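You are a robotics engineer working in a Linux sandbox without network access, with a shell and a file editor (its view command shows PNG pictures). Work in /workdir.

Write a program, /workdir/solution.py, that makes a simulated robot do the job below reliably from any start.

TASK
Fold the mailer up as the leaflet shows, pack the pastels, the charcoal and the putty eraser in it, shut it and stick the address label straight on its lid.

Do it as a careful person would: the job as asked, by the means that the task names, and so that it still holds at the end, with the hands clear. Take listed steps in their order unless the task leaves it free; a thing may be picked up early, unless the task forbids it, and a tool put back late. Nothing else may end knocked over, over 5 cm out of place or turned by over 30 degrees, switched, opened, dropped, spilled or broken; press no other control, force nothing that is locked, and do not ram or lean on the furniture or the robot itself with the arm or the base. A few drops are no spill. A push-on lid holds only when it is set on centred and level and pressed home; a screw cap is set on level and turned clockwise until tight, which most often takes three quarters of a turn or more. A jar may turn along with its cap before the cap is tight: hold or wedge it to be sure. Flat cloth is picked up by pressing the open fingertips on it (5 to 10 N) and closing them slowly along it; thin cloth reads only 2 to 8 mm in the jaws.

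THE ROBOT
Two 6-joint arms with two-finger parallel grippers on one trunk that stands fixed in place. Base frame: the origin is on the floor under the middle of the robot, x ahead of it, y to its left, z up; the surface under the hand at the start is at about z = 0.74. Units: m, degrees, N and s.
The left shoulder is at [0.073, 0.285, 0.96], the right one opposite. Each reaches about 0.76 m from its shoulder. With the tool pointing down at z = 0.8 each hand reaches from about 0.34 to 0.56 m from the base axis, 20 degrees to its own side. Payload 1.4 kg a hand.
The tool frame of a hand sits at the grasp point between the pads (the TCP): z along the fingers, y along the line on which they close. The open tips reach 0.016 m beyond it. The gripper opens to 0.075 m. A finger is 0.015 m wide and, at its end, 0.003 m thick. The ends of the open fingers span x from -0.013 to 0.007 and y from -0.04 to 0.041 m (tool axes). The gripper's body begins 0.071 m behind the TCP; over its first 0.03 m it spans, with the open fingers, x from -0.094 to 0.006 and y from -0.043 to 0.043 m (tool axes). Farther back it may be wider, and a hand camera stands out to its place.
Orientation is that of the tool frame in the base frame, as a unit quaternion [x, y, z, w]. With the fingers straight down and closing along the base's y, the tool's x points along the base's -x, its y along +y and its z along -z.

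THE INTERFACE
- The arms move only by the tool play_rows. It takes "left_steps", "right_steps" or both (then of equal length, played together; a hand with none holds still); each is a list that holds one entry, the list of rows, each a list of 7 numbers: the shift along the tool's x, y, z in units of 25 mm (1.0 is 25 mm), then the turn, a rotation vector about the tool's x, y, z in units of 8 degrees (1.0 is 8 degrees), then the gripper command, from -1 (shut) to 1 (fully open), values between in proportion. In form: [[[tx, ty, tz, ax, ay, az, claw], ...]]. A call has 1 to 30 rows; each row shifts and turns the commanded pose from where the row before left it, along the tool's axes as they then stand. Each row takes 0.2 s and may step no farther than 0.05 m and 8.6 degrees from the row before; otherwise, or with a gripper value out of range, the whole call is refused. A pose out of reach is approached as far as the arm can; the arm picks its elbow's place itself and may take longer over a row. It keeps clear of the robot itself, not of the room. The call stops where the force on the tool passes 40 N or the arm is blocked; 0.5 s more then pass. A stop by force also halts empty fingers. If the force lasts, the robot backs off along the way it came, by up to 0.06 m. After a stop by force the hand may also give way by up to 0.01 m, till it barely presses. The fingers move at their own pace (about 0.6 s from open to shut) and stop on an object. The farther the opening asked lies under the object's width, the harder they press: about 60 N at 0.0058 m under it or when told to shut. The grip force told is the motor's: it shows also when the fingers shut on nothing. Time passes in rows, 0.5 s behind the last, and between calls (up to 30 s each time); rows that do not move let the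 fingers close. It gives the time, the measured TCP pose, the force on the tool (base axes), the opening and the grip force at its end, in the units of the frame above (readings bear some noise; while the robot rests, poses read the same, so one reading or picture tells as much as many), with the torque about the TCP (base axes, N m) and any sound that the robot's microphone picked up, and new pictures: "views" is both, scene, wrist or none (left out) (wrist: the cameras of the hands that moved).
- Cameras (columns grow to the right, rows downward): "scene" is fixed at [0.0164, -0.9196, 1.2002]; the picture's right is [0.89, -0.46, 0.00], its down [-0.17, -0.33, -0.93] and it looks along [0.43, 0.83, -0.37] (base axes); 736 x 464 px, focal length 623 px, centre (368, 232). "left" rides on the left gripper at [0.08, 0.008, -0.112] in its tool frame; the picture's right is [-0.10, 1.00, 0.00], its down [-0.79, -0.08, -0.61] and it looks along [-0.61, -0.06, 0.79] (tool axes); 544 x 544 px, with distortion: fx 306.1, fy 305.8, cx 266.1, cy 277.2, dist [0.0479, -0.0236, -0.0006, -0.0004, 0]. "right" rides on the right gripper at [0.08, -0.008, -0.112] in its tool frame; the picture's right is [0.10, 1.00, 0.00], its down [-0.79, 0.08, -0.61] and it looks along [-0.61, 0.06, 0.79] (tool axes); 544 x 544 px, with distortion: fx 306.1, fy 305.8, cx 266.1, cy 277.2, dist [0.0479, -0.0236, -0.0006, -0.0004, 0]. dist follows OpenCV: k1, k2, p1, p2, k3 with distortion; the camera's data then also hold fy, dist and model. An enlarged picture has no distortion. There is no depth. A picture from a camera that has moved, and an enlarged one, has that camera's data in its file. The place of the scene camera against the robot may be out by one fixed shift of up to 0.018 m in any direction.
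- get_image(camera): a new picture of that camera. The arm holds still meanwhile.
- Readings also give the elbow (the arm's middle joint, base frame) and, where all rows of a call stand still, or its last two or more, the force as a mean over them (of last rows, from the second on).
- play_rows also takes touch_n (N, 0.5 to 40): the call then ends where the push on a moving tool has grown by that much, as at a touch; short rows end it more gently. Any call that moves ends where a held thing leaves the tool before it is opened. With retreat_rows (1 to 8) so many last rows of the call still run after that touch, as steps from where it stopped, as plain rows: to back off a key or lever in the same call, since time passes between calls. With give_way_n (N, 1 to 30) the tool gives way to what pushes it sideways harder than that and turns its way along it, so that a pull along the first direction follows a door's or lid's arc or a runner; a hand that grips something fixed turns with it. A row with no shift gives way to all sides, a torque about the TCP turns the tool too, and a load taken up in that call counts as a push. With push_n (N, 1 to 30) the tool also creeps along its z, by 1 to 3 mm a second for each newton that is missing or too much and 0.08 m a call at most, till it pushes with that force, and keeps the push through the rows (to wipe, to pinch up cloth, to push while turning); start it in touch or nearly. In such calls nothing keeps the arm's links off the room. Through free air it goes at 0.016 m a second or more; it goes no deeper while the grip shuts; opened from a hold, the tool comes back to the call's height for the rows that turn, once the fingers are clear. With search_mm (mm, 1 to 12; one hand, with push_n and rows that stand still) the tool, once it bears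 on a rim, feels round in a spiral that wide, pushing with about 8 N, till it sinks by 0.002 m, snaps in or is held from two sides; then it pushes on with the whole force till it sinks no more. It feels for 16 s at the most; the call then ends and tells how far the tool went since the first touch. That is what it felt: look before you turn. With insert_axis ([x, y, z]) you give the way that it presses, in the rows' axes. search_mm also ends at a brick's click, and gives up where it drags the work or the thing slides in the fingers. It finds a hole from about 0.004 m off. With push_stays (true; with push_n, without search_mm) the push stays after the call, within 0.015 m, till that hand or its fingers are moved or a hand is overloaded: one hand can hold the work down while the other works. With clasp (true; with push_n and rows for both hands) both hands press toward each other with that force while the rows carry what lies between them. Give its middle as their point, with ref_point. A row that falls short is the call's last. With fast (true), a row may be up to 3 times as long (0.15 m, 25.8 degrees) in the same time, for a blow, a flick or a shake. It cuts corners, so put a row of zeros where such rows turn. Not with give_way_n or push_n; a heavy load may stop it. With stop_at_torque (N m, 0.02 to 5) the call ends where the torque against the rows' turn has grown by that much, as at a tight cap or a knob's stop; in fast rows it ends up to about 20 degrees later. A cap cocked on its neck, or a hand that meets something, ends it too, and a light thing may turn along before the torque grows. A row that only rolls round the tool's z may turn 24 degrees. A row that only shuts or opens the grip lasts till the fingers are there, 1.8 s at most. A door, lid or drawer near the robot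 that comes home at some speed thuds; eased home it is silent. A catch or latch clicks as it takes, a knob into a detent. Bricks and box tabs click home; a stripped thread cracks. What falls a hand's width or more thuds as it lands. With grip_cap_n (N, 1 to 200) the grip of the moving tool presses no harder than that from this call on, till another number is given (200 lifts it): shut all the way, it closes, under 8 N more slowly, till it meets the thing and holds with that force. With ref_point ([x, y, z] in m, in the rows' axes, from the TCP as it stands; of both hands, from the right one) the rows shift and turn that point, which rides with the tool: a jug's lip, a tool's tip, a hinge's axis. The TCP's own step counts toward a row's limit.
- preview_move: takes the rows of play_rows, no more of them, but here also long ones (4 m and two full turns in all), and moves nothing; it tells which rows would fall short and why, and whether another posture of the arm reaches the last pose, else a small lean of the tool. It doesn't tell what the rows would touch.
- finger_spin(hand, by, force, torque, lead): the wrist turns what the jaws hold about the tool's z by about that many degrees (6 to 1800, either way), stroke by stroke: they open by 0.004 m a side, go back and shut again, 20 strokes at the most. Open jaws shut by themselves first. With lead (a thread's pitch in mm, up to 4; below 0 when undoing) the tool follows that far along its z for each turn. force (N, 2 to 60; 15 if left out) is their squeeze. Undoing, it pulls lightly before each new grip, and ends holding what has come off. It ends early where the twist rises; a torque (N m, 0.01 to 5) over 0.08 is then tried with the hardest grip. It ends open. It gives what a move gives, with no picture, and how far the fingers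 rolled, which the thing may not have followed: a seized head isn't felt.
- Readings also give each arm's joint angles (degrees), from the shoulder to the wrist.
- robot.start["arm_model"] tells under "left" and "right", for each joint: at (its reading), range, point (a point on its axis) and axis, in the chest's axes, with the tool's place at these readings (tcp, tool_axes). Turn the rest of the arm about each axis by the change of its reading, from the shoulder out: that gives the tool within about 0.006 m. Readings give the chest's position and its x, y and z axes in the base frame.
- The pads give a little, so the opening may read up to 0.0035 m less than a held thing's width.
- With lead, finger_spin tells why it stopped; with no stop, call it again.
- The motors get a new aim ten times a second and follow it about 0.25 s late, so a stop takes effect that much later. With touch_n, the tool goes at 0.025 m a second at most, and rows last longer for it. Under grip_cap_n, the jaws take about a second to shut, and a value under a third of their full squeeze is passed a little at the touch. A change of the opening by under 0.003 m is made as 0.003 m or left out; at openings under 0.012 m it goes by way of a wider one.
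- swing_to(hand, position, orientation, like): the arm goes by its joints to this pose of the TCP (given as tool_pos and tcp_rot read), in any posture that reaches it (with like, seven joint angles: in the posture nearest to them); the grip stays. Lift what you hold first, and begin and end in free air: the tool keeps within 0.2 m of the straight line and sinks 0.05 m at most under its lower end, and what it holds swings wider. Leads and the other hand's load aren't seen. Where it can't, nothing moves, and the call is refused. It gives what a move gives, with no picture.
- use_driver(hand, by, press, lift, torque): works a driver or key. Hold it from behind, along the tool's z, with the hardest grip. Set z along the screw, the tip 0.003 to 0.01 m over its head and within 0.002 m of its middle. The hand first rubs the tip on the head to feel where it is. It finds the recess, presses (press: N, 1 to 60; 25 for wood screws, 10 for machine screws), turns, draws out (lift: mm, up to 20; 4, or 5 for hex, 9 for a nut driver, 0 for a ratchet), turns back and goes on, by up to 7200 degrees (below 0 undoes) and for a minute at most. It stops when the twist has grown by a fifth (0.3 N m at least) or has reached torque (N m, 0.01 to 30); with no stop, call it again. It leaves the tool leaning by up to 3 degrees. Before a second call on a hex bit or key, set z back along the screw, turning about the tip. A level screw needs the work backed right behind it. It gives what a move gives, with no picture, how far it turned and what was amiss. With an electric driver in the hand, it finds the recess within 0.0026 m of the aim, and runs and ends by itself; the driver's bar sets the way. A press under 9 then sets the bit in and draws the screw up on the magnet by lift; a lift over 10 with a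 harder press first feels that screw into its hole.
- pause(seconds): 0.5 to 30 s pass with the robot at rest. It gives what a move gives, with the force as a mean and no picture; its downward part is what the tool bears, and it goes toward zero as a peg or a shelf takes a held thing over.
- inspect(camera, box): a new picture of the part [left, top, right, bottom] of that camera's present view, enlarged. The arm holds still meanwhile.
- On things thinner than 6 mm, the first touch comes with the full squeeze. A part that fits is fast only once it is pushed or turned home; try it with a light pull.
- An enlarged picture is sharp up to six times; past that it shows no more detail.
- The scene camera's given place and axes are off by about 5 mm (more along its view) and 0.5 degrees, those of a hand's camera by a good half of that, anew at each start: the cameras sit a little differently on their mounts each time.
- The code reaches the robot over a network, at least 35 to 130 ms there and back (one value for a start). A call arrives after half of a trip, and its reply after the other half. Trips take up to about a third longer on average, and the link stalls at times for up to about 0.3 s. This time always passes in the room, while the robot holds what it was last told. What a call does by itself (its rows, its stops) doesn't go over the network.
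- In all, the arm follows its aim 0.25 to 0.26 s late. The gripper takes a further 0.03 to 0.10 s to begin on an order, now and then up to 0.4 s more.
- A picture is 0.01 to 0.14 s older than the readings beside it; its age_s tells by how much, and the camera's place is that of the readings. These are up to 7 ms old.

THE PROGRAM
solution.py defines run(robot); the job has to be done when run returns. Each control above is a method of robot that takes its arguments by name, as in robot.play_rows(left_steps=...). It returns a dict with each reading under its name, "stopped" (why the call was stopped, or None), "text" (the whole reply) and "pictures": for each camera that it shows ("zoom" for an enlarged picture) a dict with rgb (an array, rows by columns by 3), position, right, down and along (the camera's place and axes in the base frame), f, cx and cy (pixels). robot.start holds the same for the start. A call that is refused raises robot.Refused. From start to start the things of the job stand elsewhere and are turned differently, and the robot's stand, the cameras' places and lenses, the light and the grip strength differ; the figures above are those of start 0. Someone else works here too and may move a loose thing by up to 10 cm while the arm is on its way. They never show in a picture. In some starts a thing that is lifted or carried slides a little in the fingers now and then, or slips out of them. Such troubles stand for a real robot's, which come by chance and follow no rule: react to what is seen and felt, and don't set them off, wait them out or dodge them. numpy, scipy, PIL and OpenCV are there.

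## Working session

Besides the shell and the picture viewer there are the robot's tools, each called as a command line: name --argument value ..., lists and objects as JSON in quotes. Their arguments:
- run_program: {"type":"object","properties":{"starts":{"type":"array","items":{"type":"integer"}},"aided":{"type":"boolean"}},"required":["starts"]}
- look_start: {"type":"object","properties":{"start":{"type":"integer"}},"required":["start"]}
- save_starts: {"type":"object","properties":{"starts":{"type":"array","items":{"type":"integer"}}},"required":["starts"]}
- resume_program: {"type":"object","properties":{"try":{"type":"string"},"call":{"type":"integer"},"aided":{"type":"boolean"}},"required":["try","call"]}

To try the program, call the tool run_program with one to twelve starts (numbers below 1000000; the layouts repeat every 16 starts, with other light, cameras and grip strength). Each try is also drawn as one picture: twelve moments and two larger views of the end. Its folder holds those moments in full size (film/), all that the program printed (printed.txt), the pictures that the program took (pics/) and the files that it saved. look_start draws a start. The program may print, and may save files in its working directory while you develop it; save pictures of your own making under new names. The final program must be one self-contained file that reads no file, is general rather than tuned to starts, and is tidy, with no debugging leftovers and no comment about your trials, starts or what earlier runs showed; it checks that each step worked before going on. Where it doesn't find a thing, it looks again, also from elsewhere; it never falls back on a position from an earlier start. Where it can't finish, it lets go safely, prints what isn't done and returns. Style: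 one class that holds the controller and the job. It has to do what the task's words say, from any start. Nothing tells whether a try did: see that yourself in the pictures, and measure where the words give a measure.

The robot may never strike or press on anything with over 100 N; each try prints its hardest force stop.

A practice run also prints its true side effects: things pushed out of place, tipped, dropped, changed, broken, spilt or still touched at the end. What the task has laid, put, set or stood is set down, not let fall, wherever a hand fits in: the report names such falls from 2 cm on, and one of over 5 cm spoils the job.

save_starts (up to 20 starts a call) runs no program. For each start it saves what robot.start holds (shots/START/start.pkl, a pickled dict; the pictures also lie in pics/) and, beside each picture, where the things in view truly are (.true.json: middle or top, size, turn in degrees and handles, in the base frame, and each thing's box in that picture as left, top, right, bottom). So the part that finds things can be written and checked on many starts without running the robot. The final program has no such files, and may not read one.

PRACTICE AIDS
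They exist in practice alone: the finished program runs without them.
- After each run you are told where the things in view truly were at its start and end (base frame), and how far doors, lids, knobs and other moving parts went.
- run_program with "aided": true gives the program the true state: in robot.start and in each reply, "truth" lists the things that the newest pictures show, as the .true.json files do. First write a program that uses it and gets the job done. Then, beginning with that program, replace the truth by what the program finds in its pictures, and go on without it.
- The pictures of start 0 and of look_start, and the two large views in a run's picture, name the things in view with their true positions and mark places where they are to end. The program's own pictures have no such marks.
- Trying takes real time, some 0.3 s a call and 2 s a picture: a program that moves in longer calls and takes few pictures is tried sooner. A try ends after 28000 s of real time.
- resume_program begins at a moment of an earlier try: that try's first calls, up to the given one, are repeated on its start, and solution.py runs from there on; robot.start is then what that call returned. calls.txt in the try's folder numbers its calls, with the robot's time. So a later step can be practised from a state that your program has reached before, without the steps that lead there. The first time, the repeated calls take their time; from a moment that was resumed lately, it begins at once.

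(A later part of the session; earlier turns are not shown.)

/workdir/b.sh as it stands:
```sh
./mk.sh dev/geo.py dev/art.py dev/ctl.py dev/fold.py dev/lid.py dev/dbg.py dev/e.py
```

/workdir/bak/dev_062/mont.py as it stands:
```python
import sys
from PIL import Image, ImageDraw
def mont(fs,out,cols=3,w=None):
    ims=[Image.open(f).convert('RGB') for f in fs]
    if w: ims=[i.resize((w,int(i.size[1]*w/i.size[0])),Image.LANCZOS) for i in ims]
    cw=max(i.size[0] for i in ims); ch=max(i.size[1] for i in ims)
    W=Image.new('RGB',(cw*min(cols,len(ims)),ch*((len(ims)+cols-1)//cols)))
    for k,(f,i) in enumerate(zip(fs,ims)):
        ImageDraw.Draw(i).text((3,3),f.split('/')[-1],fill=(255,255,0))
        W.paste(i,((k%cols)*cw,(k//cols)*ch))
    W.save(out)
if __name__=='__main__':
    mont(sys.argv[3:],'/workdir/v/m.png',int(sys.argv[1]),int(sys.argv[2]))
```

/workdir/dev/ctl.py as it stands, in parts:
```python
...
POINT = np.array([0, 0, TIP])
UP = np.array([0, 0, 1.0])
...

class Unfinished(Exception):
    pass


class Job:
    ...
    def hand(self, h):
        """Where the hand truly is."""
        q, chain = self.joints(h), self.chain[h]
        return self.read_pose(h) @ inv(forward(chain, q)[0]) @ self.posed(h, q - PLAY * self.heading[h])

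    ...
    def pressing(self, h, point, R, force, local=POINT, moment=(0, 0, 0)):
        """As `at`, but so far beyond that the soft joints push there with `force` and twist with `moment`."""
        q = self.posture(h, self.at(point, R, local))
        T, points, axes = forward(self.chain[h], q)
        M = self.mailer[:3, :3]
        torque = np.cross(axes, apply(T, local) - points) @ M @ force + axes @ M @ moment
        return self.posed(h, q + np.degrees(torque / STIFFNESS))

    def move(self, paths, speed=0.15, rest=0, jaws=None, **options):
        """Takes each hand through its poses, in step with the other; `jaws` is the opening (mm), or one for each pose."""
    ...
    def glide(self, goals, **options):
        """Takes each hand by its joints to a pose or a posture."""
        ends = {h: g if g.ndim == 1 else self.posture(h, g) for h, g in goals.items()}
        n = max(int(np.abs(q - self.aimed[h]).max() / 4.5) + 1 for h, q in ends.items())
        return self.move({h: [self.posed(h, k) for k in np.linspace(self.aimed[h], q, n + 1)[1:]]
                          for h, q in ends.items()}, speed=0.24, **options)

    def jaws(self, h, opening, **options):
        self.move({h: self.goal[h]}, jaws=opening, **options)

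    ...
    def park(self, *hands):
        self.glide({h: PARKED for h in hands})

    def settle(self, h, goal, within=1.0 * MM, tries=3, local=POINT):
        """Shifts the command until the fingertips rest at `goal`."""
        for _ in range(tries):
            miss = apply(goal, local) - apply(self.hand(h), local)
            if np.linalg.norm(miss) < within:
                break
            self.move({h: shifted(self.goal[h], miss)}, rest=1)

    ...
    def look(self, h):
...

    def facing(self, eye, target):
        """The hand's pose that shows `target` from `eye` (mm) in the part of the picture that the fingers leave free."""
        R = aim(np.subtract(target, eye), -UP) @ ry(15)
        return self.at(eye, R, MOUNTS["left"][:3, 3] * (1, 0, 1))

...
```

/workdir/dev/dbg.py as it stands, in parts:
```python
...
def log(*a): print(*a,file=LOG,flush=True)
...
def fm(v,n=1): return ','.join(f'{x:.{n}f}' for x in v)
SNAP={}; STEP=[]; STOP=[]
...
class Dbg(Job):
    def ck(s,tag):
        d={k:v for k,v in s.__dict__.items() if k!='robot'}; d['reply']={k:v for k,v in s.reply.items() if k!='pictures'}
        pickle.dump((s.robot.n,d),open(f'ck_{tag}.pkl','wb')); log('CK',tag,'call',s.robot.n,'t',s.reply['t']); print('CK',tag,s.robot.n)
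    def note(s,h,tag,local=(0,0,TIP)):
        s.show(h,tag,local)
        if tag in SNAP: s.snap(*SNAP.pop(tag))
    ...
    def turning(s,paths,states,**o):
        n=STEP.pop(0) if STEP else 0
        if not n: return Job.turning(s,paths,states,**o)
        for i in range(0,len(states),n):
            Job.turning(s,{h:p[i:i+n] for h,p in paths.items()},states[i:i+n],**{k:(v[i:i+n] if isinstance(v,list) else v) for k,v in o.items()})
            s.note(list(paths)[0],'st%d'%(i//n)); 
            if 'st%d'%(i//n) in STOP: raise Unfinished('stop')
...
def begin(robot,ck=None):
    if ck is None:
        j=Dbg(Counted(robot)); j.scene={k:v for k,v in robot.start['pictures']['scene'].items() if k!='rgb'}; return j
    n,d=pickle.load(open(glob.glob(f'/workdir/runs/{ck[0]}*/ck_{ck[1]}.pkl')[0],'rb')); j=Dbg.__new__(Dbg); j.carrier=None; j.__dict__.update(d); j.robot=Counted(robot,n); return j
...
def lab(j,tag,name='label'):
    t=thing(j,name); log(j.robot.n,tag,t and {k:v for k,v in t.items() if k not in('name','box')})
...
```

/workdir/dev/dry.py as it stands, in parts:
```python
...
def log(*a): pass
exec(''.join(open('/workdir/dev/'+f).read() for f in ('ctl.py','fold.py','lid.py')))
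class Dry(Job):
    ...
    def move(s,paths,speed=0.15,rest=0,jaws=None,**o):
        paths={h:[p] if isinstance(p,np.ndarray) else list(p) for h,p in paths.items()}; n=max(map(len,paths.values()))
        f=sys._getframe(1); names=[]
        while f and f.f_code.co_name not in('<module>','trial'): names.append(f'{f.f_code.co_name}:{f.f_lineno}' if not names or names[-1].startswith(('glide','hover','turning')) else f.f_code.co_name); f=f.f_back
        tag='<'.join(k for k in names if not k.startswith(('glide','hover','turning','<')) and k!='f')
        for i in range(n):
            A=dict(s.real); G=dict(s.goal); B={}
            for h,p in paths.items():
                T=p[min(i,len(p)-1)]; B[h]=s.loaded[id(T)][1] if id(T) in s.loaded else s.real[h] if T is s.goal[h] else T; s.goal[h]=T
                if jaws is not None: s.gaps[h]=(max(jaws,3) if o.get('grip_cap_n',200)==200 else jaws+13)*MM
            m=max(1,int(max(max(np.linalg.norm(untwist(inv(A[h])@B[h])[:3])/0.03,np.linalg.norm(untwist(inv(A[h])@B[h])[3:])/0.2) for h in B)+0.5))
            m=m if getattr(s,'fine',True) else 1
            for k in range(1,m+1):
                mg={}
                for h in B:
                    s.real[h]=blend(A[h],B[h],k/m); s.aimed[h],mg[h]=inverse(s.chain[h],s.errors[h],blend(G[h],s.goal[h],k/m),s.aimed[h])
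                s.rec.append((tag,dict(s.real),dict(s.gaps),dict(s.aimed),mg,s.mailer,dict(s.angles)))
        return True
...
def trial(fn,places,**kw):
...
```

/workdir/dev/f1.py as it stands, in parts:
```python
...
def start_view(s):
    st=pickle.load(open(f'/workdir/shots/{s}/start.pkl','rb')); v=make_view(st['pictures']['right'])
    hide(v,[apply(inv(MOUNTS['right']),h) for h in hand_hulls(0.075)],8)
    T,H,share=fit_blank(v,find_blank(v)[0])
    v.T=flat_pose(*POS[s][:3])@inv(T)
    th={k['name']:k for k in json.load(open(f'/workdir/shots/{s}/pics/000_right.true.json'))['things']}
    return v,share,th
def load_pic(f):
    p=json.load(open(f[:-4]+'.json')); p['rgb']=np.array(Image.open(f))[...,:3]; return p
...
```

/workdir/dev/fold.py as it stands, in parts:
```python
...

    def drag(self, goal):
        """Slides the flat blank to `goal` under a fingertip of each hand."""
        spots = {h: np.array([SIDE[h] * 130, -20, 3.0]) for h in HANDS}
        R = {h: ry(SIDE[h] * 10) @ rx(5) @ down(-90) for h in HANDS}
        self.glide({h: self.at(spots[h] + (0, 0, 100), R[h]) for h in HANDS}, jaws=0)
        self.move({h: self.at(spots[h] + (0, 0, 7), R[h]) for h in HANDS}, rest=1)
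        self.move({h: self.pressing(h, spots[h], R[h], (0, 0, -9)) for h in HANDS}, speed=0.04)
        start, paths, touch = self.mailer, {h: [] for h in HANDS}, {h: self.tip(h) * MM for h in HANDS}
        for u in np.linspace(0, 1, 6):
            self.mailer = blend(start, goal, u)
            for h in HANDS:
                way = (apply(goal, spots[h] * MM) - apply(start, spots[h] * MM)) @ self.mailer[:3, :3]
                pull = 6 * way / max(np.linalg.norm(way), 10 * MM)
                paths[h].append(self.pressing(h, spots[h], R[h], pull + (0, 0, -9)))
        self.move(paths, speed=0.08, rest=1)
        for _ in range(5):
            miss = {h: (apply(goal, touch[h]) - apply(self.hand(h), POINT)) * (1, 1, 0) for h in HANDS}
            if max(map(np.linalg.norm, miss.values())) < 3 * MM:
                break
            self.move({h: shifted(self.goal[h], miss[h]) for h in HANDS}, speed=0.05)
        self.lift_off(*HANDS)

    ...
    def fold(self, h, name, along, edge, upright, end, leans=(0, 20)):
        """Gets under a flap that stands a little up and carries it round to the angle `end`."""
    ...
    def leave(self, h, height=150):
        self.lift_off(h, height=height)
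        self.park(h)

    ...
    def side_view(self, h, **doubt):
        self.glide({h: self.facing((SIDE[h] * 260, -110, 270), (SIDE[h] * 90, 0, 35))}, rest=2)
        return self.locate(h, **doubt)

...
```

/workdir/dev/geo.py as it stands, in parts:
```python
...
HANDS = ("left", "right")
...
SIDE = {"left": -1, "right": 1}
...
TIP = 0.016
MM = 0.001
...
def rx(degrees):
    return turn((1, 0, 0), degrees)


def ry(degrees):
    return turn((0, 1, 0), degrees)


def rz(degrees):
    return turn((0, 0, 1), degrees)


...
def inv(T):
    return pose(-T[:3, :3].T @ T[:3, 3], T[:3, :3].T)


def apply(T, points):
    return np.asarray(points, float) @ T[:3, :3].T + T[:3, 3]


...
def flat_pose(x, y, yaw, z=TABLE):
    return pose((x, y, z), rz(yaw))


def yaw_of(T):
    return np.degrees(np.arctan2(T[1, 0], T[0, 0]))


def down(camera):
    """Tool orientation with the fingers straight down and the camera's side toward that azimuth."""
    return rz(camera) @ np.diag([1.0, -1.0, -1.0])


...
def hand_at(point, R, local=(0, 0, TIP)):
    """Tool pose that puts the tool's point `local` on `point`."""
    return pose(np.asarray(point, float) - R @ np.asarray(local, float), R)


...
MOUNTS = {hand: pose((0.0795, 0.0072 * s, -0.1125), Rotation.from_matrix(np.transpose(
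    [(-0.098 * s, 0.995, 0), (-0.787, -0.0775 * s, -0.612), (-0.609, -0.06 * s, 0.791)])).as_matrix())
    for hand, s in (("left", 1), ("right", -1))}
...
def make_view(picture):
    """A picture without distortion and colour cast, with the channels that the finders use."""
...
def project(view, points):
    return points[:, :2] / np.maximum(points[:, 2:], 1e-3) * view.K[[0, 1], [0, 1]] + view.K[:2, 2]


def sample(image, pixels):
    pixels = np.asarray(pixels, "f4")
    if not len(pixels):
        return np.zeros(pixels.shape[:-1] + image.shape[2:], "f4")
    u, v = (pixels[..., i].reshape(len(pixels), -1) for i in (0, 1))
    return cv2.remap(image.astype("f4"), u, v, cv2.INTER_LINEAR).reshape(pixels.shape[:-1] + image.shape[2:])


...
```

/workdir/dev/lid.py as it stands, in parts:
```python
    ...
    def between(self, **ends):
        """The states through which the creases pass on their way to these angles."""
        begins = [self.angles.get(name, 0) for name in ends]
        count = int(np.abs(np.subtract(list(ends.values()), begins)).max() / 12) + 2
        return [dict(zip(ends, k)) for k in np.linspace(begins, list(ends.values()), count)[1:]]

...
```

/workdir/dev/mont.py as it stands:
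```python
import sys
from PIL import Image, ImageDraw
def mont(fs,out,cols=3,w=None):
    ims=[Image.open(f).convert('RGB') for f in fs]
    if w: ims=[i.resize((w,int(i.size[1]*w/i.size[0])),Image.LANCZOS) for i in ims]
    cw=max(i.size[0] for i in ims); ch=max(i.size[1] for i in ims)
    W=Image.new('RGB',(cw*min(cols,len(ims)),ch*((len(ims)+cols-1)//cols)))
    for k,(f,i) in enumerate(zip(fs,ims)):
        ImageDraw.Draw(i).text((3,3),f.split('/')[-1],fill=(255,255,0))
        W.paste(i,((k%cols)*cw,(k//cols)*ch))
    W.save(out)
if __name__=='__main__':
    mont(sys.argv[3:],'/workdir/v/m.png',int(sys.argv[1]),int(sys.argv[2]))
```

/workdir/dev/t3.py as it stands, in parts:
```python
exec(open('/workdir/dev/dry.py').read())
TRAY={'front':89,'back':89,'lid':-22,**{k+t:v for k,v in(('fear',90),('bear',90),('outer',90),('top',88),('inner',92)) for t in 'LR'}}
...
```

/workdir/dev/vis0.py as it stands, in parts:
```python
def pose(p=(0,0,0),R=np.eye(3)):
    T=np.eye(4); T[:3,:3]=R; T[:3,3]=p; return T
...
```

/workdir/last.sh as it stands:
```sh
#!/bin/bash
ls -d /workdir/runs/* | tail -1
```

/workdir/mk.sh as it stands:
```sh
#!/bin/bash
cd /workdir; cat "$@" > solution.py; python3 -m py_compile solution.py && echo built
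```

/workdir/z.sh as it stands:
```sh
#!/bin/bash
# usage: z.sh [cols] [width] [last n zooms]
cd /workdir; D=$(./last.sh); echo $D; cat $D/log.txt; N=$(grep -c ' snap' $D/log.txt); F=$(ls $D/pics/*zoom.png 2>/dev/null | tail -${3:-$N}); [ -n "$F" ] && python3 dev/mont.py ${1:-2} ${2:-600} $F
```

View /workdir/v/m.png

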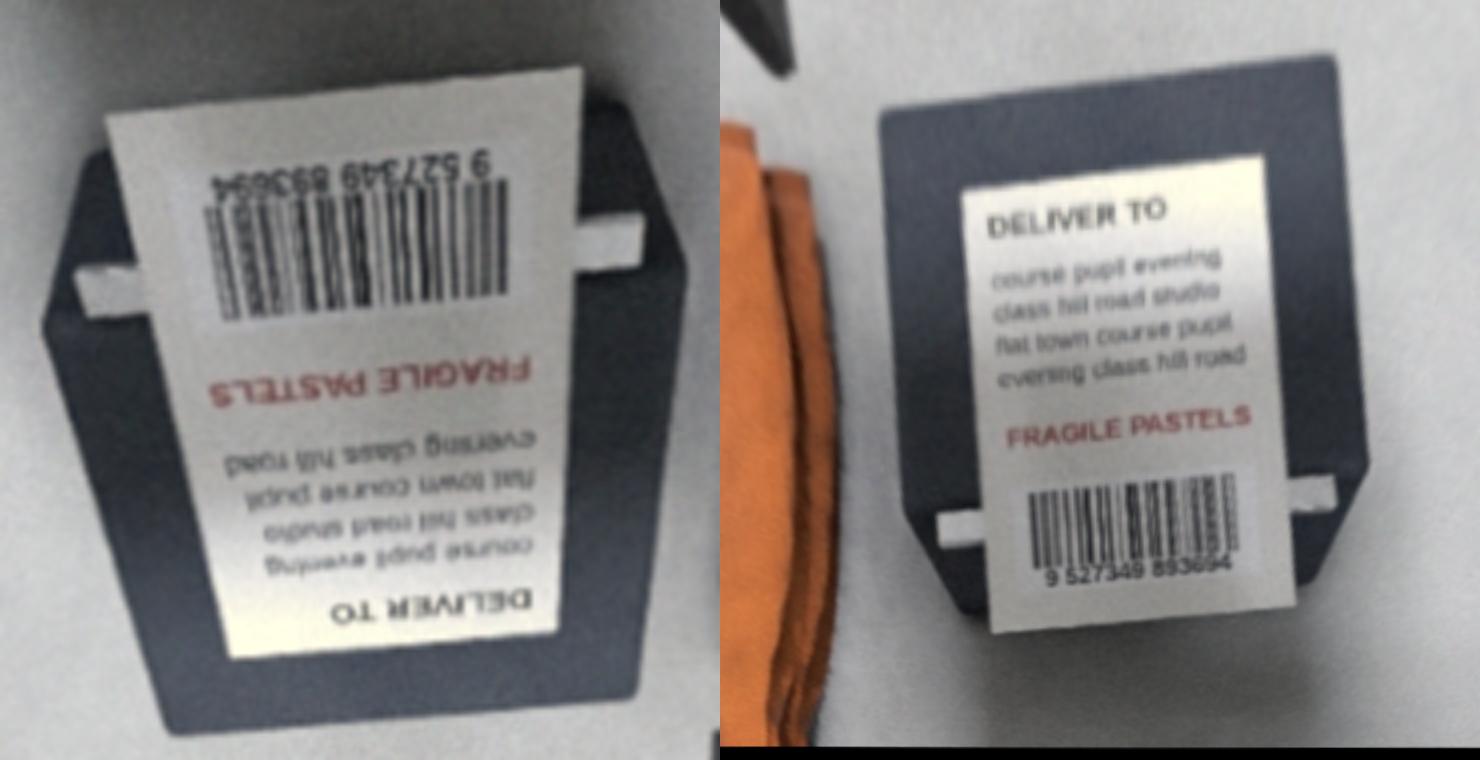

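```bash
cd /workdir; cat > dev/prints.py <<'E'


# ---------------------------------------------------------------- the goods and the label in a picture

def painted(size, *patches):
    """A thing's size and its top's print at one pixel a millimetre; a patch is its x and y bounds and its colour."""
    xs, ys = (np.arange(*patches[0][i:i + 2]) + 0.5 for i in (0, 2))
    image = np.zeros((len(ys), len(xs), 3), "f4")
    for left, right, near, far, colour in patches:
        image[np.ix_((ys > near) & (ys < far), (xs > left) & (xs < right))] = colour
    return SimpleNamespace(size=np.array(size, float), corner=np.array(patches[0][0:3:2]),
                           image=np.log(cv2.GaussianBlur(image, (0, 0), 1.2) + 20))


PASTEL_TINTS = [(190, 182, 158), (190, 165, 48), (188, 125, 134), (185, 90, 37), (142, 37, 34), (72, 43, 32)]
PRINTS = {
    "pastels": painted((100, 52, 18), (-48, 48, -24, 24, (188, 185, 177)), (-24, 24, 16, 22, 125), (-39, 39, -21, -15, 115),
                       *[(14 * i - 41, 14 * i - 29, -11, 10, tint) for i, tint in enumerate(PASTEL_TINTS)]),
    "charcoal": painted((125, 32, 16), (-60, 60, -14, 14, 42), (-50, 50, 1, 8, 105), (-24, 24, -11, -6, (80, 75, 65))),
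    "putty eraser": painted((46, 34, 16), (-22, 22, -16, 16, (165, 90, 42)), (-13, 13, 2, 8, (180, 135, 108)),
                            (-18, 18, -8, -2, (180, 135, 108))),
    "label": painted((76, 114, 0), (-46, 46, -54, 62, 60), (-38, 38, -57, 57, 190), (-26, 26, -44, -22, 120),
                     (-31, 31, -11, -5, (175, 125, 125)), (-31, 29, 6, 35, 165), (-32, 14, 42, 49, 140)),
}


def find_print(view, name, near, reach=200):
    """Where a thing's printed top lies in the plane of the pose `near`, and how well (up to 1) the picture shows it."""
    top, soft = PRINTS[name], np.dstack([np.log(cv2.GaussianBlur(view.colour, (0, 0), 0.9) + 20), view.valid])
    for cell, reach, turns in ((2, reach, np.arange(-180, 180, 6)), (1, 5, np.arange(-5, 5.1, 0.5))):
        stencil = cv2.resize(top.image, None, fx=1 / cell, fy=1 / cell, interpolation=cv2.INTER_AREA)
        shape, found = stencil.shape[1::-1], []
        gx, gy = np.meshgrid(*(np.arange(-reach, reach + n * cell, cell) + cell / 2 + c for n, c in zip(shape, top.corner)))
        grid = np.stack([gx, gy, 0 * gx], -1).reshape(-1, 3) * MM
        for angle in turns:
            T = near @ pose(R=rz(angle))
            seen = sample(soft, project(view, apply(inv(view.T) @ T, grid)).reshape(*gx.shape, 2))
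            score = cv2.matchTemplate(np.ascontiguousarray(seen[..., :3]), stencil, cv2.TM_CCOEFF_NORMED)
            mean = cv2.blur(seen, shape, anchor=(0, 0))[:score.shape[0], :score.shape[1]]
            score = (score - 0.6 * np.ptp(mean[..., :3] - stencil.mean((0, 1)), axis=2)) * (mean[..., 3] > 0.8)
            _, best, _, at = cv2.minMaxLoc(score)
            found.append((best, T @ pose(np.r_[np.multiply(at, cell) - reach, 0] * MM)))
        best, near = max(found, key=lambda item: item[0])
    return near, best
E
cat > /tmp/a.py <<'E'
__name__='x'; exec(open('/workdir/dev/f1.py').read()); exec(open('/workdir/dev/prints.py').read())
import time
for s in range(16):
    try: v,share,th=start_view(s)
    except Exception as e: continue
    out=[]
    for n in PRINTS:
        t=time.time(); T,b=find_print(v,n,flat_pose(0.38,-0.35,-90,0.748+PRINTS[n].size[2]*MM),220); t=time.time()-t
        k=th.get(n)
        out.append('%.2f'%b+(' (%.0f,%.0f,%.0f)'%(*(T[:2,3]-k['centre'][:2])*1000,yaw_of(T)-k['yaw']) if k else ''))
    print(s,'%.2f'%share,*out,'%.1fs'%t,sep='\t')
v=make_view(load_pic(glob.glob('/workdir/runs/063*/pics/443_left.png')[0]))
for n in PRINTS:
    T,b=find_print(v,n,flat_pose(0.38,0.38,-90,0.815)); print(n,T[:3,3],yaw_of(T),b)
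E
python3 /tmp/a.py
```

```text
0	1.00	0.47 (19,69,-84)	0.77 (-1,3,0)	0.83 (1,2,0)	0.56 (45,-840,162)	1.4s
1	0.95	0.94 (-1,2,0)	0.90 (1,3,0)	0.92 (1,3,0)	0.59 (205,-629,-8)	1.4s
2	1.00	0.47 (23,68,-85)	0.89 (1,3,-0)	0.94 (2,2,0)	0.61 (-119,-556,270)	1.5s
3	0.00	0.53 (-276,-177,108)	0.90 (-115,-141,8)	0.83 (-113,-149,8)	0.58 (-68,-782,225)	1.4s
4	1.00	0.94 (-1,3,0)	0.88 (-1,2,0)	0.90 (1,3,1)	0.58 (-114,-613,96)	1.3s
5	0.99	0.94 (-3,2,0)	0.84 (-2,3,0)	0.23 (33,-34,81)	0.59 (16,-838,-85)	1.3s
6	1.00	0.96 (-2,4,0)	0.85 (-1,4,0)	0.88 (1,3,0)	0.59 (209,-745,-10)	1.4s
7	0.99	0.49 (-164,-20,253)	0.53 (-183,-90,24)	0.91 (2,3,0)	0.68 (-121,-865,-90)	1.4s
8	1.00	0.95 (0,3,-0)	0.84 (1,3,0)	0.88 (2,3,0)	0.58 (-98,-597,-84)	1.3s
9	0.99	0.95 (-1,2,0)	0.79 (-0,3,0)	0.85 (-0,3,1)	0.59 (213,-600,12)	1.3s
10	1.00	0.48 (-2,-39,182)	0.89 (-0,3,0)	0.88 (-0,3,1)	0.59 (108,-602,-83)	1.3s
11	0.99	0.47 (-169,-43,174)	0.90 (0,4,0)	0.92 (0,3,0)	0.68 (-99,-609,178)	1.4s
12	1.00	0.85 (-1,2,0)	0.89 (-1,3,0)	0.92 (-0,3,0)	0.62 (-63,-645,-4)	1.4s
13	1.00	0.49 (-58,53,8)	0.45 (183,26,62)	0.95 (2,2,0)	0.62 (-120,-649,90)	1.4s
14	1.00	0.46 (-110,-16,172)	0.83 (0,3,0)	0.90 (1,4,0)	0.60 (-119,-569,90)	1.4s
15	0.98	0.95 (-1,2,0)	0.81 (-1,4,0)	0.29 (17,81,84)	0.58 (140,-849,156)	1.4s
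pastels [0.46 0.48 0.81] -138.00000000000003 0.3916172981262207
charcoal [0.46 0.45 0.81] 34.0 0.4516026973724365
putty eraser [0.38 0.47 0.81] -176.5 0.40546315908432007
label [0.4  0.37 0.81] -85.5 0.8194467425346375
```

```bash
cd /workdir; python3 - <<'E'
import re
p='dev/prints.py'; s=open(p).read()
s=s.replace("def find_print(view, name, near, reach=200):","def find_print(view, name, near, reach=200, swing=180):").replace("np.arange(-180, 180, 6)","np.arange(-swing, swing, 6)")
s=s.replace("""            mean = cv2.blur(seen, shape, anchor=(0, 0))[:score.shape[0], :score.shape[1]]
""","""            mean, square = (cv2.blur(im, shape, anchor=(0, 0))[:score.shape[0], :score.shape[1]] for im in (seen, seen ** 2))
            contrast = np.abs(square - mean ** 2)[..., :3].sum(2) / stencil.var((0, 1)).sum()
            score *= 2 * np.sqrt(contrast) / (1 + contrast)
""")
open(p,'w').write(s)
p='dev/ctl.py'; s=open(p).read()
s=s.replace("def facing(self, eye, target):","def facing(self, eye, target, frame=None):").replace("""        return self.at(eye, R, MOUNTS["left"][:3, 3] * (1, 0, 1))""","""        return (self.mailer if frame is None else frame) @ hand_at(np.multiply(eye, MM), R, MOUNTS["left"][:3, 3] * (1, 0, 1))""")
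s=s.replace("class Unfinished","ON_LABEL = rx(46) @ ry(-30) @ down(0)\nCORNER = np.array([-7.5 * MM, 0, TIP])\n\n\nclass Unfinished").replace("}\n\n\nON_LABEL","}\nON_LABEL")
open(p,'w').write(s)
p='dev/fold.py'; s=open(p).read()
s=s.replace('''    def drag(self, goal):
        """Slides the flat blank to `goal` under a fingertip of each hand."""
        spots = {h: np.array([SIDE[h] * 130, -20, 3.0]) for h in HANDS}''','''    def drag(self, goal, spot=(130, -20, 3.0)):
        """Slides the flat blank to `goal` under a fingertip of each hand."""
        spots = {h: np.array(spot) * (SIDE[h], 1, 1.0) for h in HANDS}''')
open(p,'w').write(s)
p='dev/dry.py'; s=open(p).read()
s=s.replace("('ctl.py','fold.py','lid.py')","('prints.py','ctl.py','fold.py','lid.py','fin.py')")
open(p,'w').write(s)
E
echo './mk.sh dev/geo.py dev/art.py dev/prints.py dev/ctl.py dev/fold.py dev/lid.py dev/fin.py dev/dbg.py dev/e.py' > b.sh
cat > dev/fin.py <<'E'

    # ------------------------------------------------------------ the label

    def take_label(self, label):
        def by(y, z):
            return label @ hand_at(np.array([-4, y, z]) * MM, ON_LABEL, CORNER)

        self.glide({"left": by(-70, 55)}, jaws=40)
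        self.move({"left": [by(-58, 22), by(-38, 3)]}, speed=0.06, rest=1)
        self.settle("left", by(-38, 3), within=1.5 * MM, tries=2)
        self.note("left", 'around', CORNER)
        self.move({"left": [by(-38, 5), by(-37, 11)]}, jaws=[18, 0], speed=0.01, rest=3)
        self.note("left", 'pinched', CORNER)
        self.move({"left": [by(-36, 35), by(-20, 80), by(-20, 125)]}, speed=0.05)
        self.note("left", 'lifted', CORNER)

    def lay_label(self):
        on_label = rx(5) @ ry(28) @ down(0)

        def holding(y, z):
            return self.at((9, y, 74 + z), ON_LABEL, CORNER)

        self.glide({"left": holding(5, 125)})
        self.move({"left": holding(5, 92)}, speed=0.06, rest=1)
        self.settle("left", holding(5, 92))
        self.note("left", 'above', CORNER)
        way = [holding(58 - np.sqrt(reach ** 2 - z ** 2), z) for reach, z in ((97, 81), (97, 68), (96.5, 54), (96, 40), (95, 26), (94, 15))]
        self.turning({"left": way}, [{}] * 6, speed=0.03, rest=1)
        self.note("left", 'laid', CORNER)
        self.glide({"right": self.at((50, 40, 125), on_label)}, jaws=0)
        self.move({"right": self.at((13, 42, 86), on_label)}, rest=1)
        self.move({"right": self.pressing("right", (13, 42, 77), on_label, -10 * UP)}, speed=0.04, rest=2)
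        self.note("right", 'tacked')
        self.jaws("left", 16, rest=3)
        self.note("left", 'opened', CORNER)
        self.move({"left": [holding(-75, 18), holding(-80, 70)]}, speed=0.04)
        self.note("left", 'gone', CORNER)
        self.park("left")
        for y in (20, 0, -20, -35, -50):
            self.move({"right": [self.at((13, y + 20, 87), on_label), self.at((13, y, 87), on_label),
                                 self.pressing("right", (13, y, 77), on_label, -10 * UP)]}, speed=0.06, rest=2)
            self.note("right", 'dab%d' % y)
        self.leave("right")
E
cat > dev/t7.py <<'E'
__name__='x'; exec(open('/workdir/dev/t3.py').read())
SHUT={**TRAY,'lid':90,'wingL':90,'wingR':90,'tuck':90}
def f(j):
    j.angles.update(SHUT); j.take_label(flat_pose(*L,-90,0.815)); j.lay_label()
for L in ((.298,.33),(.298,.38),(.348,.28),(.348,.48),(.448,.43),(.448,.33)):
    print(L); trial(f,[(0.39,0.04,-102)])
E
python3 dev/t7.py; python3 /tmp/a.py | cut -f3-6 | sed 's/ ([^)]*)//g' | tr '\n' '|'
```

```text
(0.298, 0.33)
(0.39, 0.04, -102)
0.43	0.77	0.81	0.52|0.92	0.90	0.92	0.58|0.46	0.88	0.94	0.60|0.52	0.89	0.81	0.62|0.93	0.88	0.90	0.52|0.92	0.84	0.16	0.57|0.96	0.85	0.87	0.58|0.45	0.51	0.91	0.63|0.94	0.84	0.87	0.54|0.93	0.77	0.83	0.58|0.48	0.89	0.87	0.55|0.47	0.89	0.92	0.57|0.84	0.89	0.90	0.54|0.49	0.41	0.94	0.60|0.45	0.83	0.90	0.60|0.94	0.81	0.13	0.58|pastels [0.46 0.48 0.81] -138.00000000000003 0.39160001277923584|charcoal [0.4  0.4  0.81] 6.000000000000009 0.39777418971061707|putty eraser [0.37 0.54 0.81] -113.0 0.26644736528396606|label [0.4  0.37 0.81] -85.5 0.8157972693443298|Traceback (most recent call last):
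  File "/workdir/dev/t7.py", line 6, in <module>
    print(L); trial(f,[(0.39,0.04,-102)])
              ~~~~~^^^^^^^^^^^^^^^^^^^^^^
  File "<string>", line 55, in trial
  File "/workdir/dev/t7.py", line 4, in f
    j.angles.update(SHUT); j.take_label(flat_pose(*L,-90,0.815)); j.lay_label()
                           ~~~~~~~~~~~~^^^^^^^^^^^^^^^^^^^^^^^^^
  File "<string>", line 793, in take_label
  File "<string>", line 31, in move
TypeError: '>' not supported between instances of 'int' and 'list'
```

```bash
cd /workdir; sed -i 's/if jaws is not None: s.gaps\[h\]=/if isinstance(jaws,list): jaws=jaws[-1]\n                if jaws is not None: s.gaps[h]=/' dev/dry.py; python3 dev/t7.py
cat > dev/e.py <<'E'
def exp(robot):
    j=begin(robot,('062_start13','home')); j.robot.truth=robot.start['truth']; h='left'
    j.angles.update(lid=91,tuck=90)
    j.drag(flat_pose(0.39,0.04,-102),(75,35,74))
    j.side_view('right',lid=(80,100)); j.park('right')
    near=flat_pose(0.37,0.38,-90,0.815)
    for i in range(2):
        j.glide({h:j.facing((0,-110,235),(0,0,0),near)},jaws=75,rest=2); v=j.look(h); near,b=find_print(v,'label',near,200,30); log('label',fm(near[:3,3]*1000),yaw_of(near),b)
    pickle.dump((v.__dict__,near),open('label.pkl','wb')); lab(j,'start')
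    SNAP.update(lifted=((-0.35,0.07,0.13),0.1))
    j.take_label(near); lab(j,'lifted'); j.ck('lifted')
    k=((0.01,0,0.1),0.07)
    SNAP.update({t:k for t in('above','st0','st1','laid','opened','gone','dab-50')}); STEP.append(2)
    snap=j.snap
    def sn(*a): snap(*a); lab(j,'')
    j.snap=sn
    j.lay_label(); j.snap(*k)
    j.glide({'right':j.facing((60,-90,320),(10,0,74))},jaws=75,rest=2); v=j.look('right'); T,b=find_print(v,'label',j.mailer@pose((0,0,0.074)),60,40); T=inv(j.mailer)@T; log('on lid',fm(T[:3,3]*1000),yaw_of(T),b)
    pickle.dump((v.__dict__,j.mailer@T),open('label2.pkl','wb'))
E
./b.sh
```

```text
(0.298, 0.33)
(0.39, 0.04, -102)
   body 25 take_label:790 l
   card -1 lay_label:813 r lid
   card -3 lay_label:821 r lid
   card 2 lift_off:316<leave<lay_label r lid
(0.298, 0.38)
(0.39, 0.04, -102)
   body 25 take_label:790 l
   card -1 lay_label:813 r lid
   card -3 lay_label:821 r lid
   card 2 lift_off:316<leave<lay_label r lid
(0.348, 0.28)
(0.39, 0.04, -102)
   card -1 lay_label:813 r lid
   card -3 lay_label:821 r lid
   card 2 lift_off:316<leave<lay_label r lid
(0.348, 0.48)
(0.39, 0.04, -102)
   card -1 lay_label:813 r lid
   card -3 lay_label:821 r lid
   card 2 lift_off:316<leave<lay_label r lid
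(0.448, 0.43)
(0.39, 0.04, -102)
   card -1 lay_label:813 r lid
   card -3 lay_label:821 r lid
   card 2 lift_off:316<leave<lay_label r lid
(0.448, 0.33)
(0.39, 0.04, -102)
   card -1 lay_label:813 r lid
   card -3 lay_label:821 r lid
   card 2 lift_off:316<leave<lay_label r lid
built
```

resume_program --try "062_start13" --call 344 --aided true

```text
start 13: the program ran to its end; ended at 1051 s after 52 calls; force stops 0; side effects: none; picture: runs/064_start13/film.png
truly, at the start (base frame, m): mailer middle [0.376, 0.023, 0.741], turned -99.0 degrees; pastels middle [0.502, -0.299, 0.757], turned -73.0 degrees; mailer inside top [0.38, 0.023, 0.743], turned -99.0 degrees; charcoal middle [0.429, -0.317, 0.756], turned -79.0 degrees; putty eraser middle [0.369, -0.342, 0.756], turned -68.0 degrees; label middle [0.398, 0.38, 0.815], turned -90.0 degrees; mailer front wall middle [0.283, 0.038, 0.741], turned to 0.0 degrees (shut 90.0, open 0.0); mailer right inner wall middle [0.343, -0.185, 0.741], turned to 0.0 degrees (shut 90.0, open 0.0); mailer right wall top middle [0.349, -0.147, 0.741], turned to 0.0 degrees (shut 90.0, open 0.0); mailer left front ear middle [0.303, 0.158, 0.741], turned to -0.0 degrees (shut 90.0, open 0.0); mailer right outer wall middle [0.355, -0.109, 0.741], turned to -0.0 degrees (shut 90.0, open 0.0); mailer right front ear middle [0.265, -0.082, 0.741], turned to -0.0 degrees (shut 90.0, open 0.0); picking board middle [0.439, -0.315, 0.744], turned -76.0 degrees; mailer left outer wall middle [0.397, 0.156, 0.741], turned to -0.0 degrees (shut 90.0, open 0.0); mailer right back ear middle [0.449, -0.111, 0.741], turned to 0.0 degrees (shut 90.0, open 0.0); mailer left wall top middle [0.403, 0.194, 0.741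], turned to 0.0 degrees (shut 90.0, open 0.0)
truly, at the end (base frame, m): pastels middle [0.502, -0.299, 0.757], turned -73.0 degrees; charcoal middle [0.429, -0.317, 0.756], turned -79.0 degrees; putty eraser middle [0.369, -0.342, 0.756], turned -68.0 degrees; label middle [0.378, 0.045, 0.812], turned -105.0 degrees; label feeder middle [0.424, 0.379, 0.777], turned -90.0 degrees; picking board middle [0.439, -0.315, 0.744], turned -76.0 degrees; mailer left wall top middle [0.413, 0.144, 0.813], turned to 84.3 degrees (shut 90.0, open 0.0); mailer left front ear middle [0.381, 0.153, 0.776], turned to 89.7 degrees (shut 90.0, open 0.0); mailer left outer wall middle [0.414, 0.147, 0.777], turned to 89.6 degrees (shut 90.0, open 0.0); mailer left inner wall middle [0.412, 0.14, 0.778], turned to 95.1 degrees (shut 90.0, open 0.0); mailer left lid wing middle [0.411, 0.133, 0.784], turned to 95.6 degrees (shut 90.0, open 0.0); mailer front wall middle [0.33, 0.068, 0.777], turned to 89.4 degrees (shut 90.0, open 0.0); folded orange t-shirt middle [0.422, 0.585, 0.771], turned -89.0 degrees; mailer tuck flap middle [0.333, 0.067, 0.776], turned to 88.1 degrees (shut 90.0, open 0.0); mailer lid middle [0.387, 0.052, 0.81], turned to 91.5 degrees (shut 90.0, open 0.0); mailer right wall top middle [0.361, -0.039, 0.813], turned to 87.9 degrees (shut 90.0, open 0.0)
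truly, parts that move: mailer front wall turns from 90 (shut) to 0 (open) degrees: 0 at the start, 0 to 89.4 on the way, 89.4 at the end; mailer right inner wall turns from 90 (shut) to 0 (open) degrees: 0 at the start, 0 to 91.9 on the way, 91.5 at the end; mailer right wall top turns from 90 (shut) to 0 (open) degrees: 0 at the start, 0 to 87.9 on the way, 87.9 at the end; mailer left front ear turns from 90 (shut) to 0 (open) degrees: -0 at the start, -0 to 89.7 on the way, 89.7 at the end; mailer right outer wall turns from 90 (shut) to 0 (open) degrees: -0 at the start, -0 to 89.6 on the way, 89.6 at the end; mailer right front ear turns from 90 (shut) to 0 (open) degrees: -0 at the start, -0 to 89.5 on the way, 89.5 at the end; mailer left outer wall turns from 90 (shut) to 0 (open) degrees: -0 at the start, -0 to 89.6 on the way, 89.6 at the end; mailer right back ear turns from 90 (shut) to 0 (open) degrees: 0 at the start, 0 to 0 on the way, 0 at the end
CK lifted 367
```

```bash
cd /workdir; ./z.sh 3 520
```

```text
/workdir/runs/064_start13
356 SEE r 0.79/229 mv -9.9,-3.1,-4.5 err 1,2,-1 innerL=92(95) topL=62(84) outerL=94(90) lid=85(91)
label 405.0,377.0,815.0 -91.0 0.8082370162010193
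label 405.0,378.0,815.0 -91.0 0.8852114677429199
361 start {'centre': [0.398, 0.38, 0.815], 'size': [0.076, 0.114, 0.0], 'yaw': -90.0, 'tilt': 0, 'foot_top_z': [0.814, 0.816]}
364 around l p -313.0,-115.1,78.2 d 1,2,-2 F 2,-1,3 g40 M(0.387,0.052,0.741,-106.0,t0) 
365 pinched l p -315.2,-110.6,92.0 d 3,-4,-6 F -1,3,-2 g0 
366 lifted l p -318.3,-98.1,200.3 d 1,0,-0 F 0,1,-3 g0 
367 snap 
367 lifted {'centre': [0.401, 0.383, 0.907], 'size': [0.076, 0.114, 0.0], 'yaw': -90.0, 'tilt': 53, 'foot_top_z': [0.863, 0.952]}
CK lifted call 367 t 1002.7
372 above l p 9.1,6.1,165.8 d -2,1,-1 F 1,3,-0 g0 
373 snap 
373  {'centre': [0.412, 0.034, 0.874], 'size': [0.076, 0.114, 0.0], 'yaw': -105.0, 'tilt': 54, 'foot_top_z': [0.829, 0.92]}
374 st0 l p 14.6,-15.6,145.1 d 1,2,-1 F -2,2,0 g0 
375 snap 
375  {'centre': [0.398, 0.04, 0.855], 'size': [0.076, 0.114, 0.0], 'yaw': -105.0, 'tilt': 46, 'foot_top_z': [0.814, 0.896]}
376 st1 l p 15.8,-34.4,117.3 d -0,2,-1 F -1,-0,3 g0 
377 snap 
377  {'centre': [0.387, 0.041, 0.841], 'size': [0.076, 0.114, 0.0], 'yaw': -105.0, 'tilt': 28, 'foot_top_z': [0.814, 0.868]}
378 st2 l p 14.4,-40.1,91.5 d 1,3,0 F -1,1,3 g0 
378 laid l p 7.9,-37.4,88.9 d 1,3,0 F -1,1,3 g0 
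379 snap 
379  {'centre': [0.383, 0.044, 0.827], 'size': [0.076, 0.114, 0.0], 'yaw': -105.0, 'tilt': 1, 'foot_top_z': [0.812, 0.842]}
382 tacked r p 21.0,40.0,72.2 d 8,-6,-9 F 3,-0,13 g0 
383 opened l p 7.9,-36.4,89.3 d 1,2,-0 F 0,-0,4 g16 
384 snap 
384  {'centre': [0.381, 0.044, 0.824], 'size': [0.076, 0.114, 0.0], 'yaw': -105.0, 'tilt': 2, 'foot_top_z': [0.812, 0.836]}
385 gone l p 7.6,-78.2,147.3 d 1,-2,-3 F 0,-1,-3 g16 
386 snap 
386  {'centre': [0.378, 0.045, 0.813], 'size': [0.076, 0.114, 0.0], 'yaw': -105.0, 'tilt': 1, 'foot_top_z': [0.812, 0.815]}
388 dab20 r p 24.7,15.2,70.7 d 4,-3,-7 F 1,1,16 g0 
389 dab0 r p 26.1,-5.2,69.6 d 3,-2,-6 F 4,-1,15 g0 
390 dab-20 r p 27.6,-24.4,69.6 d 2,-2,-5 F 1,0,12 g0 
391 dab-35 r p 25.4,-39.6,70.1 d 4,-2,-6 F 4,-1,12 g0 
392 dab-50 r p 26.6,-53.0,71.1 d 3,-3,-6 F 5,-2,12 g0 
393 snap 
393  {'centre': [0.378, 0.045, 0.812], 'size': [0.076, 0.114, 0.0], 'yaw': -105.0, 'tilt': 2, 'foot_top_z': [0.811, 0.814]}
396 snap 
396  {'centre': [0.378, 0.045, 0.812], 'size': [0.076, 0.114, 0.0], 'yaw': -105.0, 'tilt': 2, 'foot_top_z': [0.811, 0.814]}
EXC Unfinished("the right hand can't reach [0.377 0.039 0.959]: [46. 56. 24. 92. 93. 30.]") ['exp:1508', 'glide:757', 'posture:705']
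```

View /workdir/v/m.png

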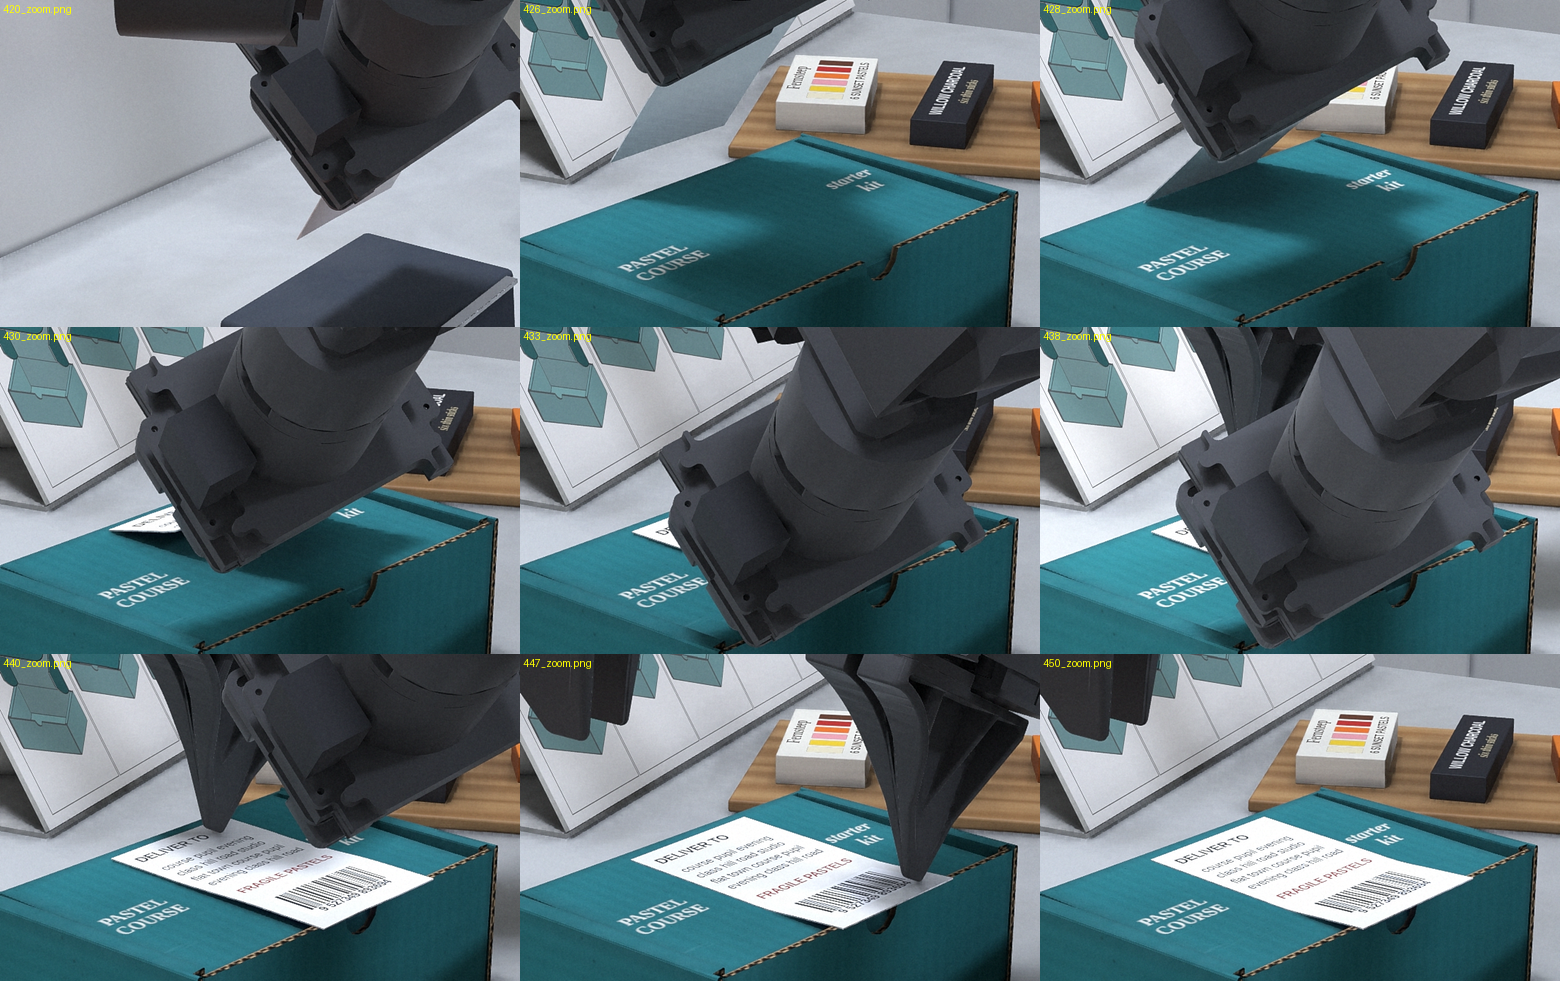

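```bash
cd /workdir
cat > /tmp/a.py <<'E'
__name__='x'; exec(open('/workdir/dev/t3.py').read())
j=Dry(0.39,0.04,-102)
for eye in ((130,-40,300),(150,0,280),(170,20,260),(200,0,260),(200,40,240),(120,-90,300)):
    for t in ((13,10,74),(13,30,125)):
        T=j.facing(eye,t); q,m=ik('right',T); L=j.at((9,-29,88),ON_LABEL,CORNER) if t[2]<100 else j.at((9,3,165),ON_LABEL,CORNER); print(eye,t,int(m),np.round(q),int(1000*between(L,0,T,0.075,ik('left',L)[0],q)),np.round(apply(inv(j.mailer)@T,POINT)*1000))
E
python3 /tmp/a.py
cat > dev/e.py <<'E'
def exp(robot):
    j=begin(robot,('064_start13','lifted')); j.robot.truth=robot.start['truth']; h='left'
    def holding(y,z,x=9): return j.at((x,y,72+z),ON_LABEL,CORNER)
    def see(tag,near):
        v=j.look('right'); T,b=find_print(v,'label',j.mailer@near,30,24); pickle.dump((v.__dict__,j.mailer,j.hand('left')),open(f'lab_{tag}.pkl','wb')); T=inv(j.mailer@near)@T; log(tag,fm(T[:3,3]*1000),yaw_of(T),b); lab(j,tag); j.note(h,tag,CORNER)
    j.glide({h:holding(2.5,125)}); j.move({h:holding(2.5,92)},speed=0.06,rest=1); j.settle(h,holding(2.5,92))
    j.glide({'right':j.facing((200,20,260),(13,10,85))},jaws=75,rest=2)
    see('hang',pose((0.013,0.024,0.134),rx(-54)))
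    way=[holding(*k) for k in ((2.5,77),(-8,66),(-17,54),(-24,40),(-27,27),(-29,16))]
    j.move({h:way},speed=0.03,rest=1); flat=pose((0.013,0,0.072))
    see('laid',flat)
    j.move({h:holding(-37,16)},speed=0.02,rest=2); see('pulled',flat)
    j.move({h:way[::-1]+[holding(2.5,100)]},speed=0.03,rest=1); see('peeled',pose((0.013,0.024,0.142),rx(-54)))
E
./b.sh
```

```text
(130, -40, 300) (13, 10, 74) 20 [ 43.  37.  60.  67.  87. -11.] 109 [ 30.   3. 195.]
(130, -40, 300) (13, 30, 125) 30 [41. 31. 66. 58. 88. -5.] 13 [ 24.  23. 213.]
(150, 0, 280) (13, 10, 74) 27 [ 41.  33.  69.  60.  80. -31.] 113 [ 34.   8. 184.]
(150, 0, 280) (13, 30, 125) 36 [ 39.  29.  73.  51.  78. -24.] 13 [ 24.  28. 202.]
(170, 20, 260) (13, 10, 74) 36 [ 38.  27.  80.  52.  73. -41.] 130 [ 44.  12. 178.]
(170, 20, 260) (13, 30, 125) 45 [ 36.  23.  84.  43.  69. -34.] 20 [ 32.  29. 199.]
(200, 0, 260) (13, 10, 74) 44 [ 36.  18.  92.  44.  71. -35.] 150 [ 67.   7. 189.]
(200, 0, 260) (13, 30, 125) 53 [ 33.  13.  97.  34.  68. -29.] 124 [ 59.  23. 211.]
(200, 40, 240) (13, 10, 74) 42 [ 32.  21.  90.  45.  63. -50.] 160 [ 64.  18. 177.]
(200, 40, 240) (13, 30, 125) 52 [ 29.  17.  95.  36.  57. -43.] 140 [ 54.  32. 201.]
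(120, -90, 300) (13, 10, 74) 27 [45. 29. 71. 60. 93. 10.] 104 [ 36. -11. 202.]
(120, -90, 300) (13, 30, 125) 37 [44. 22. 78. 51. 97. 13.] 14 [ 34.   7. 223.]
built
```

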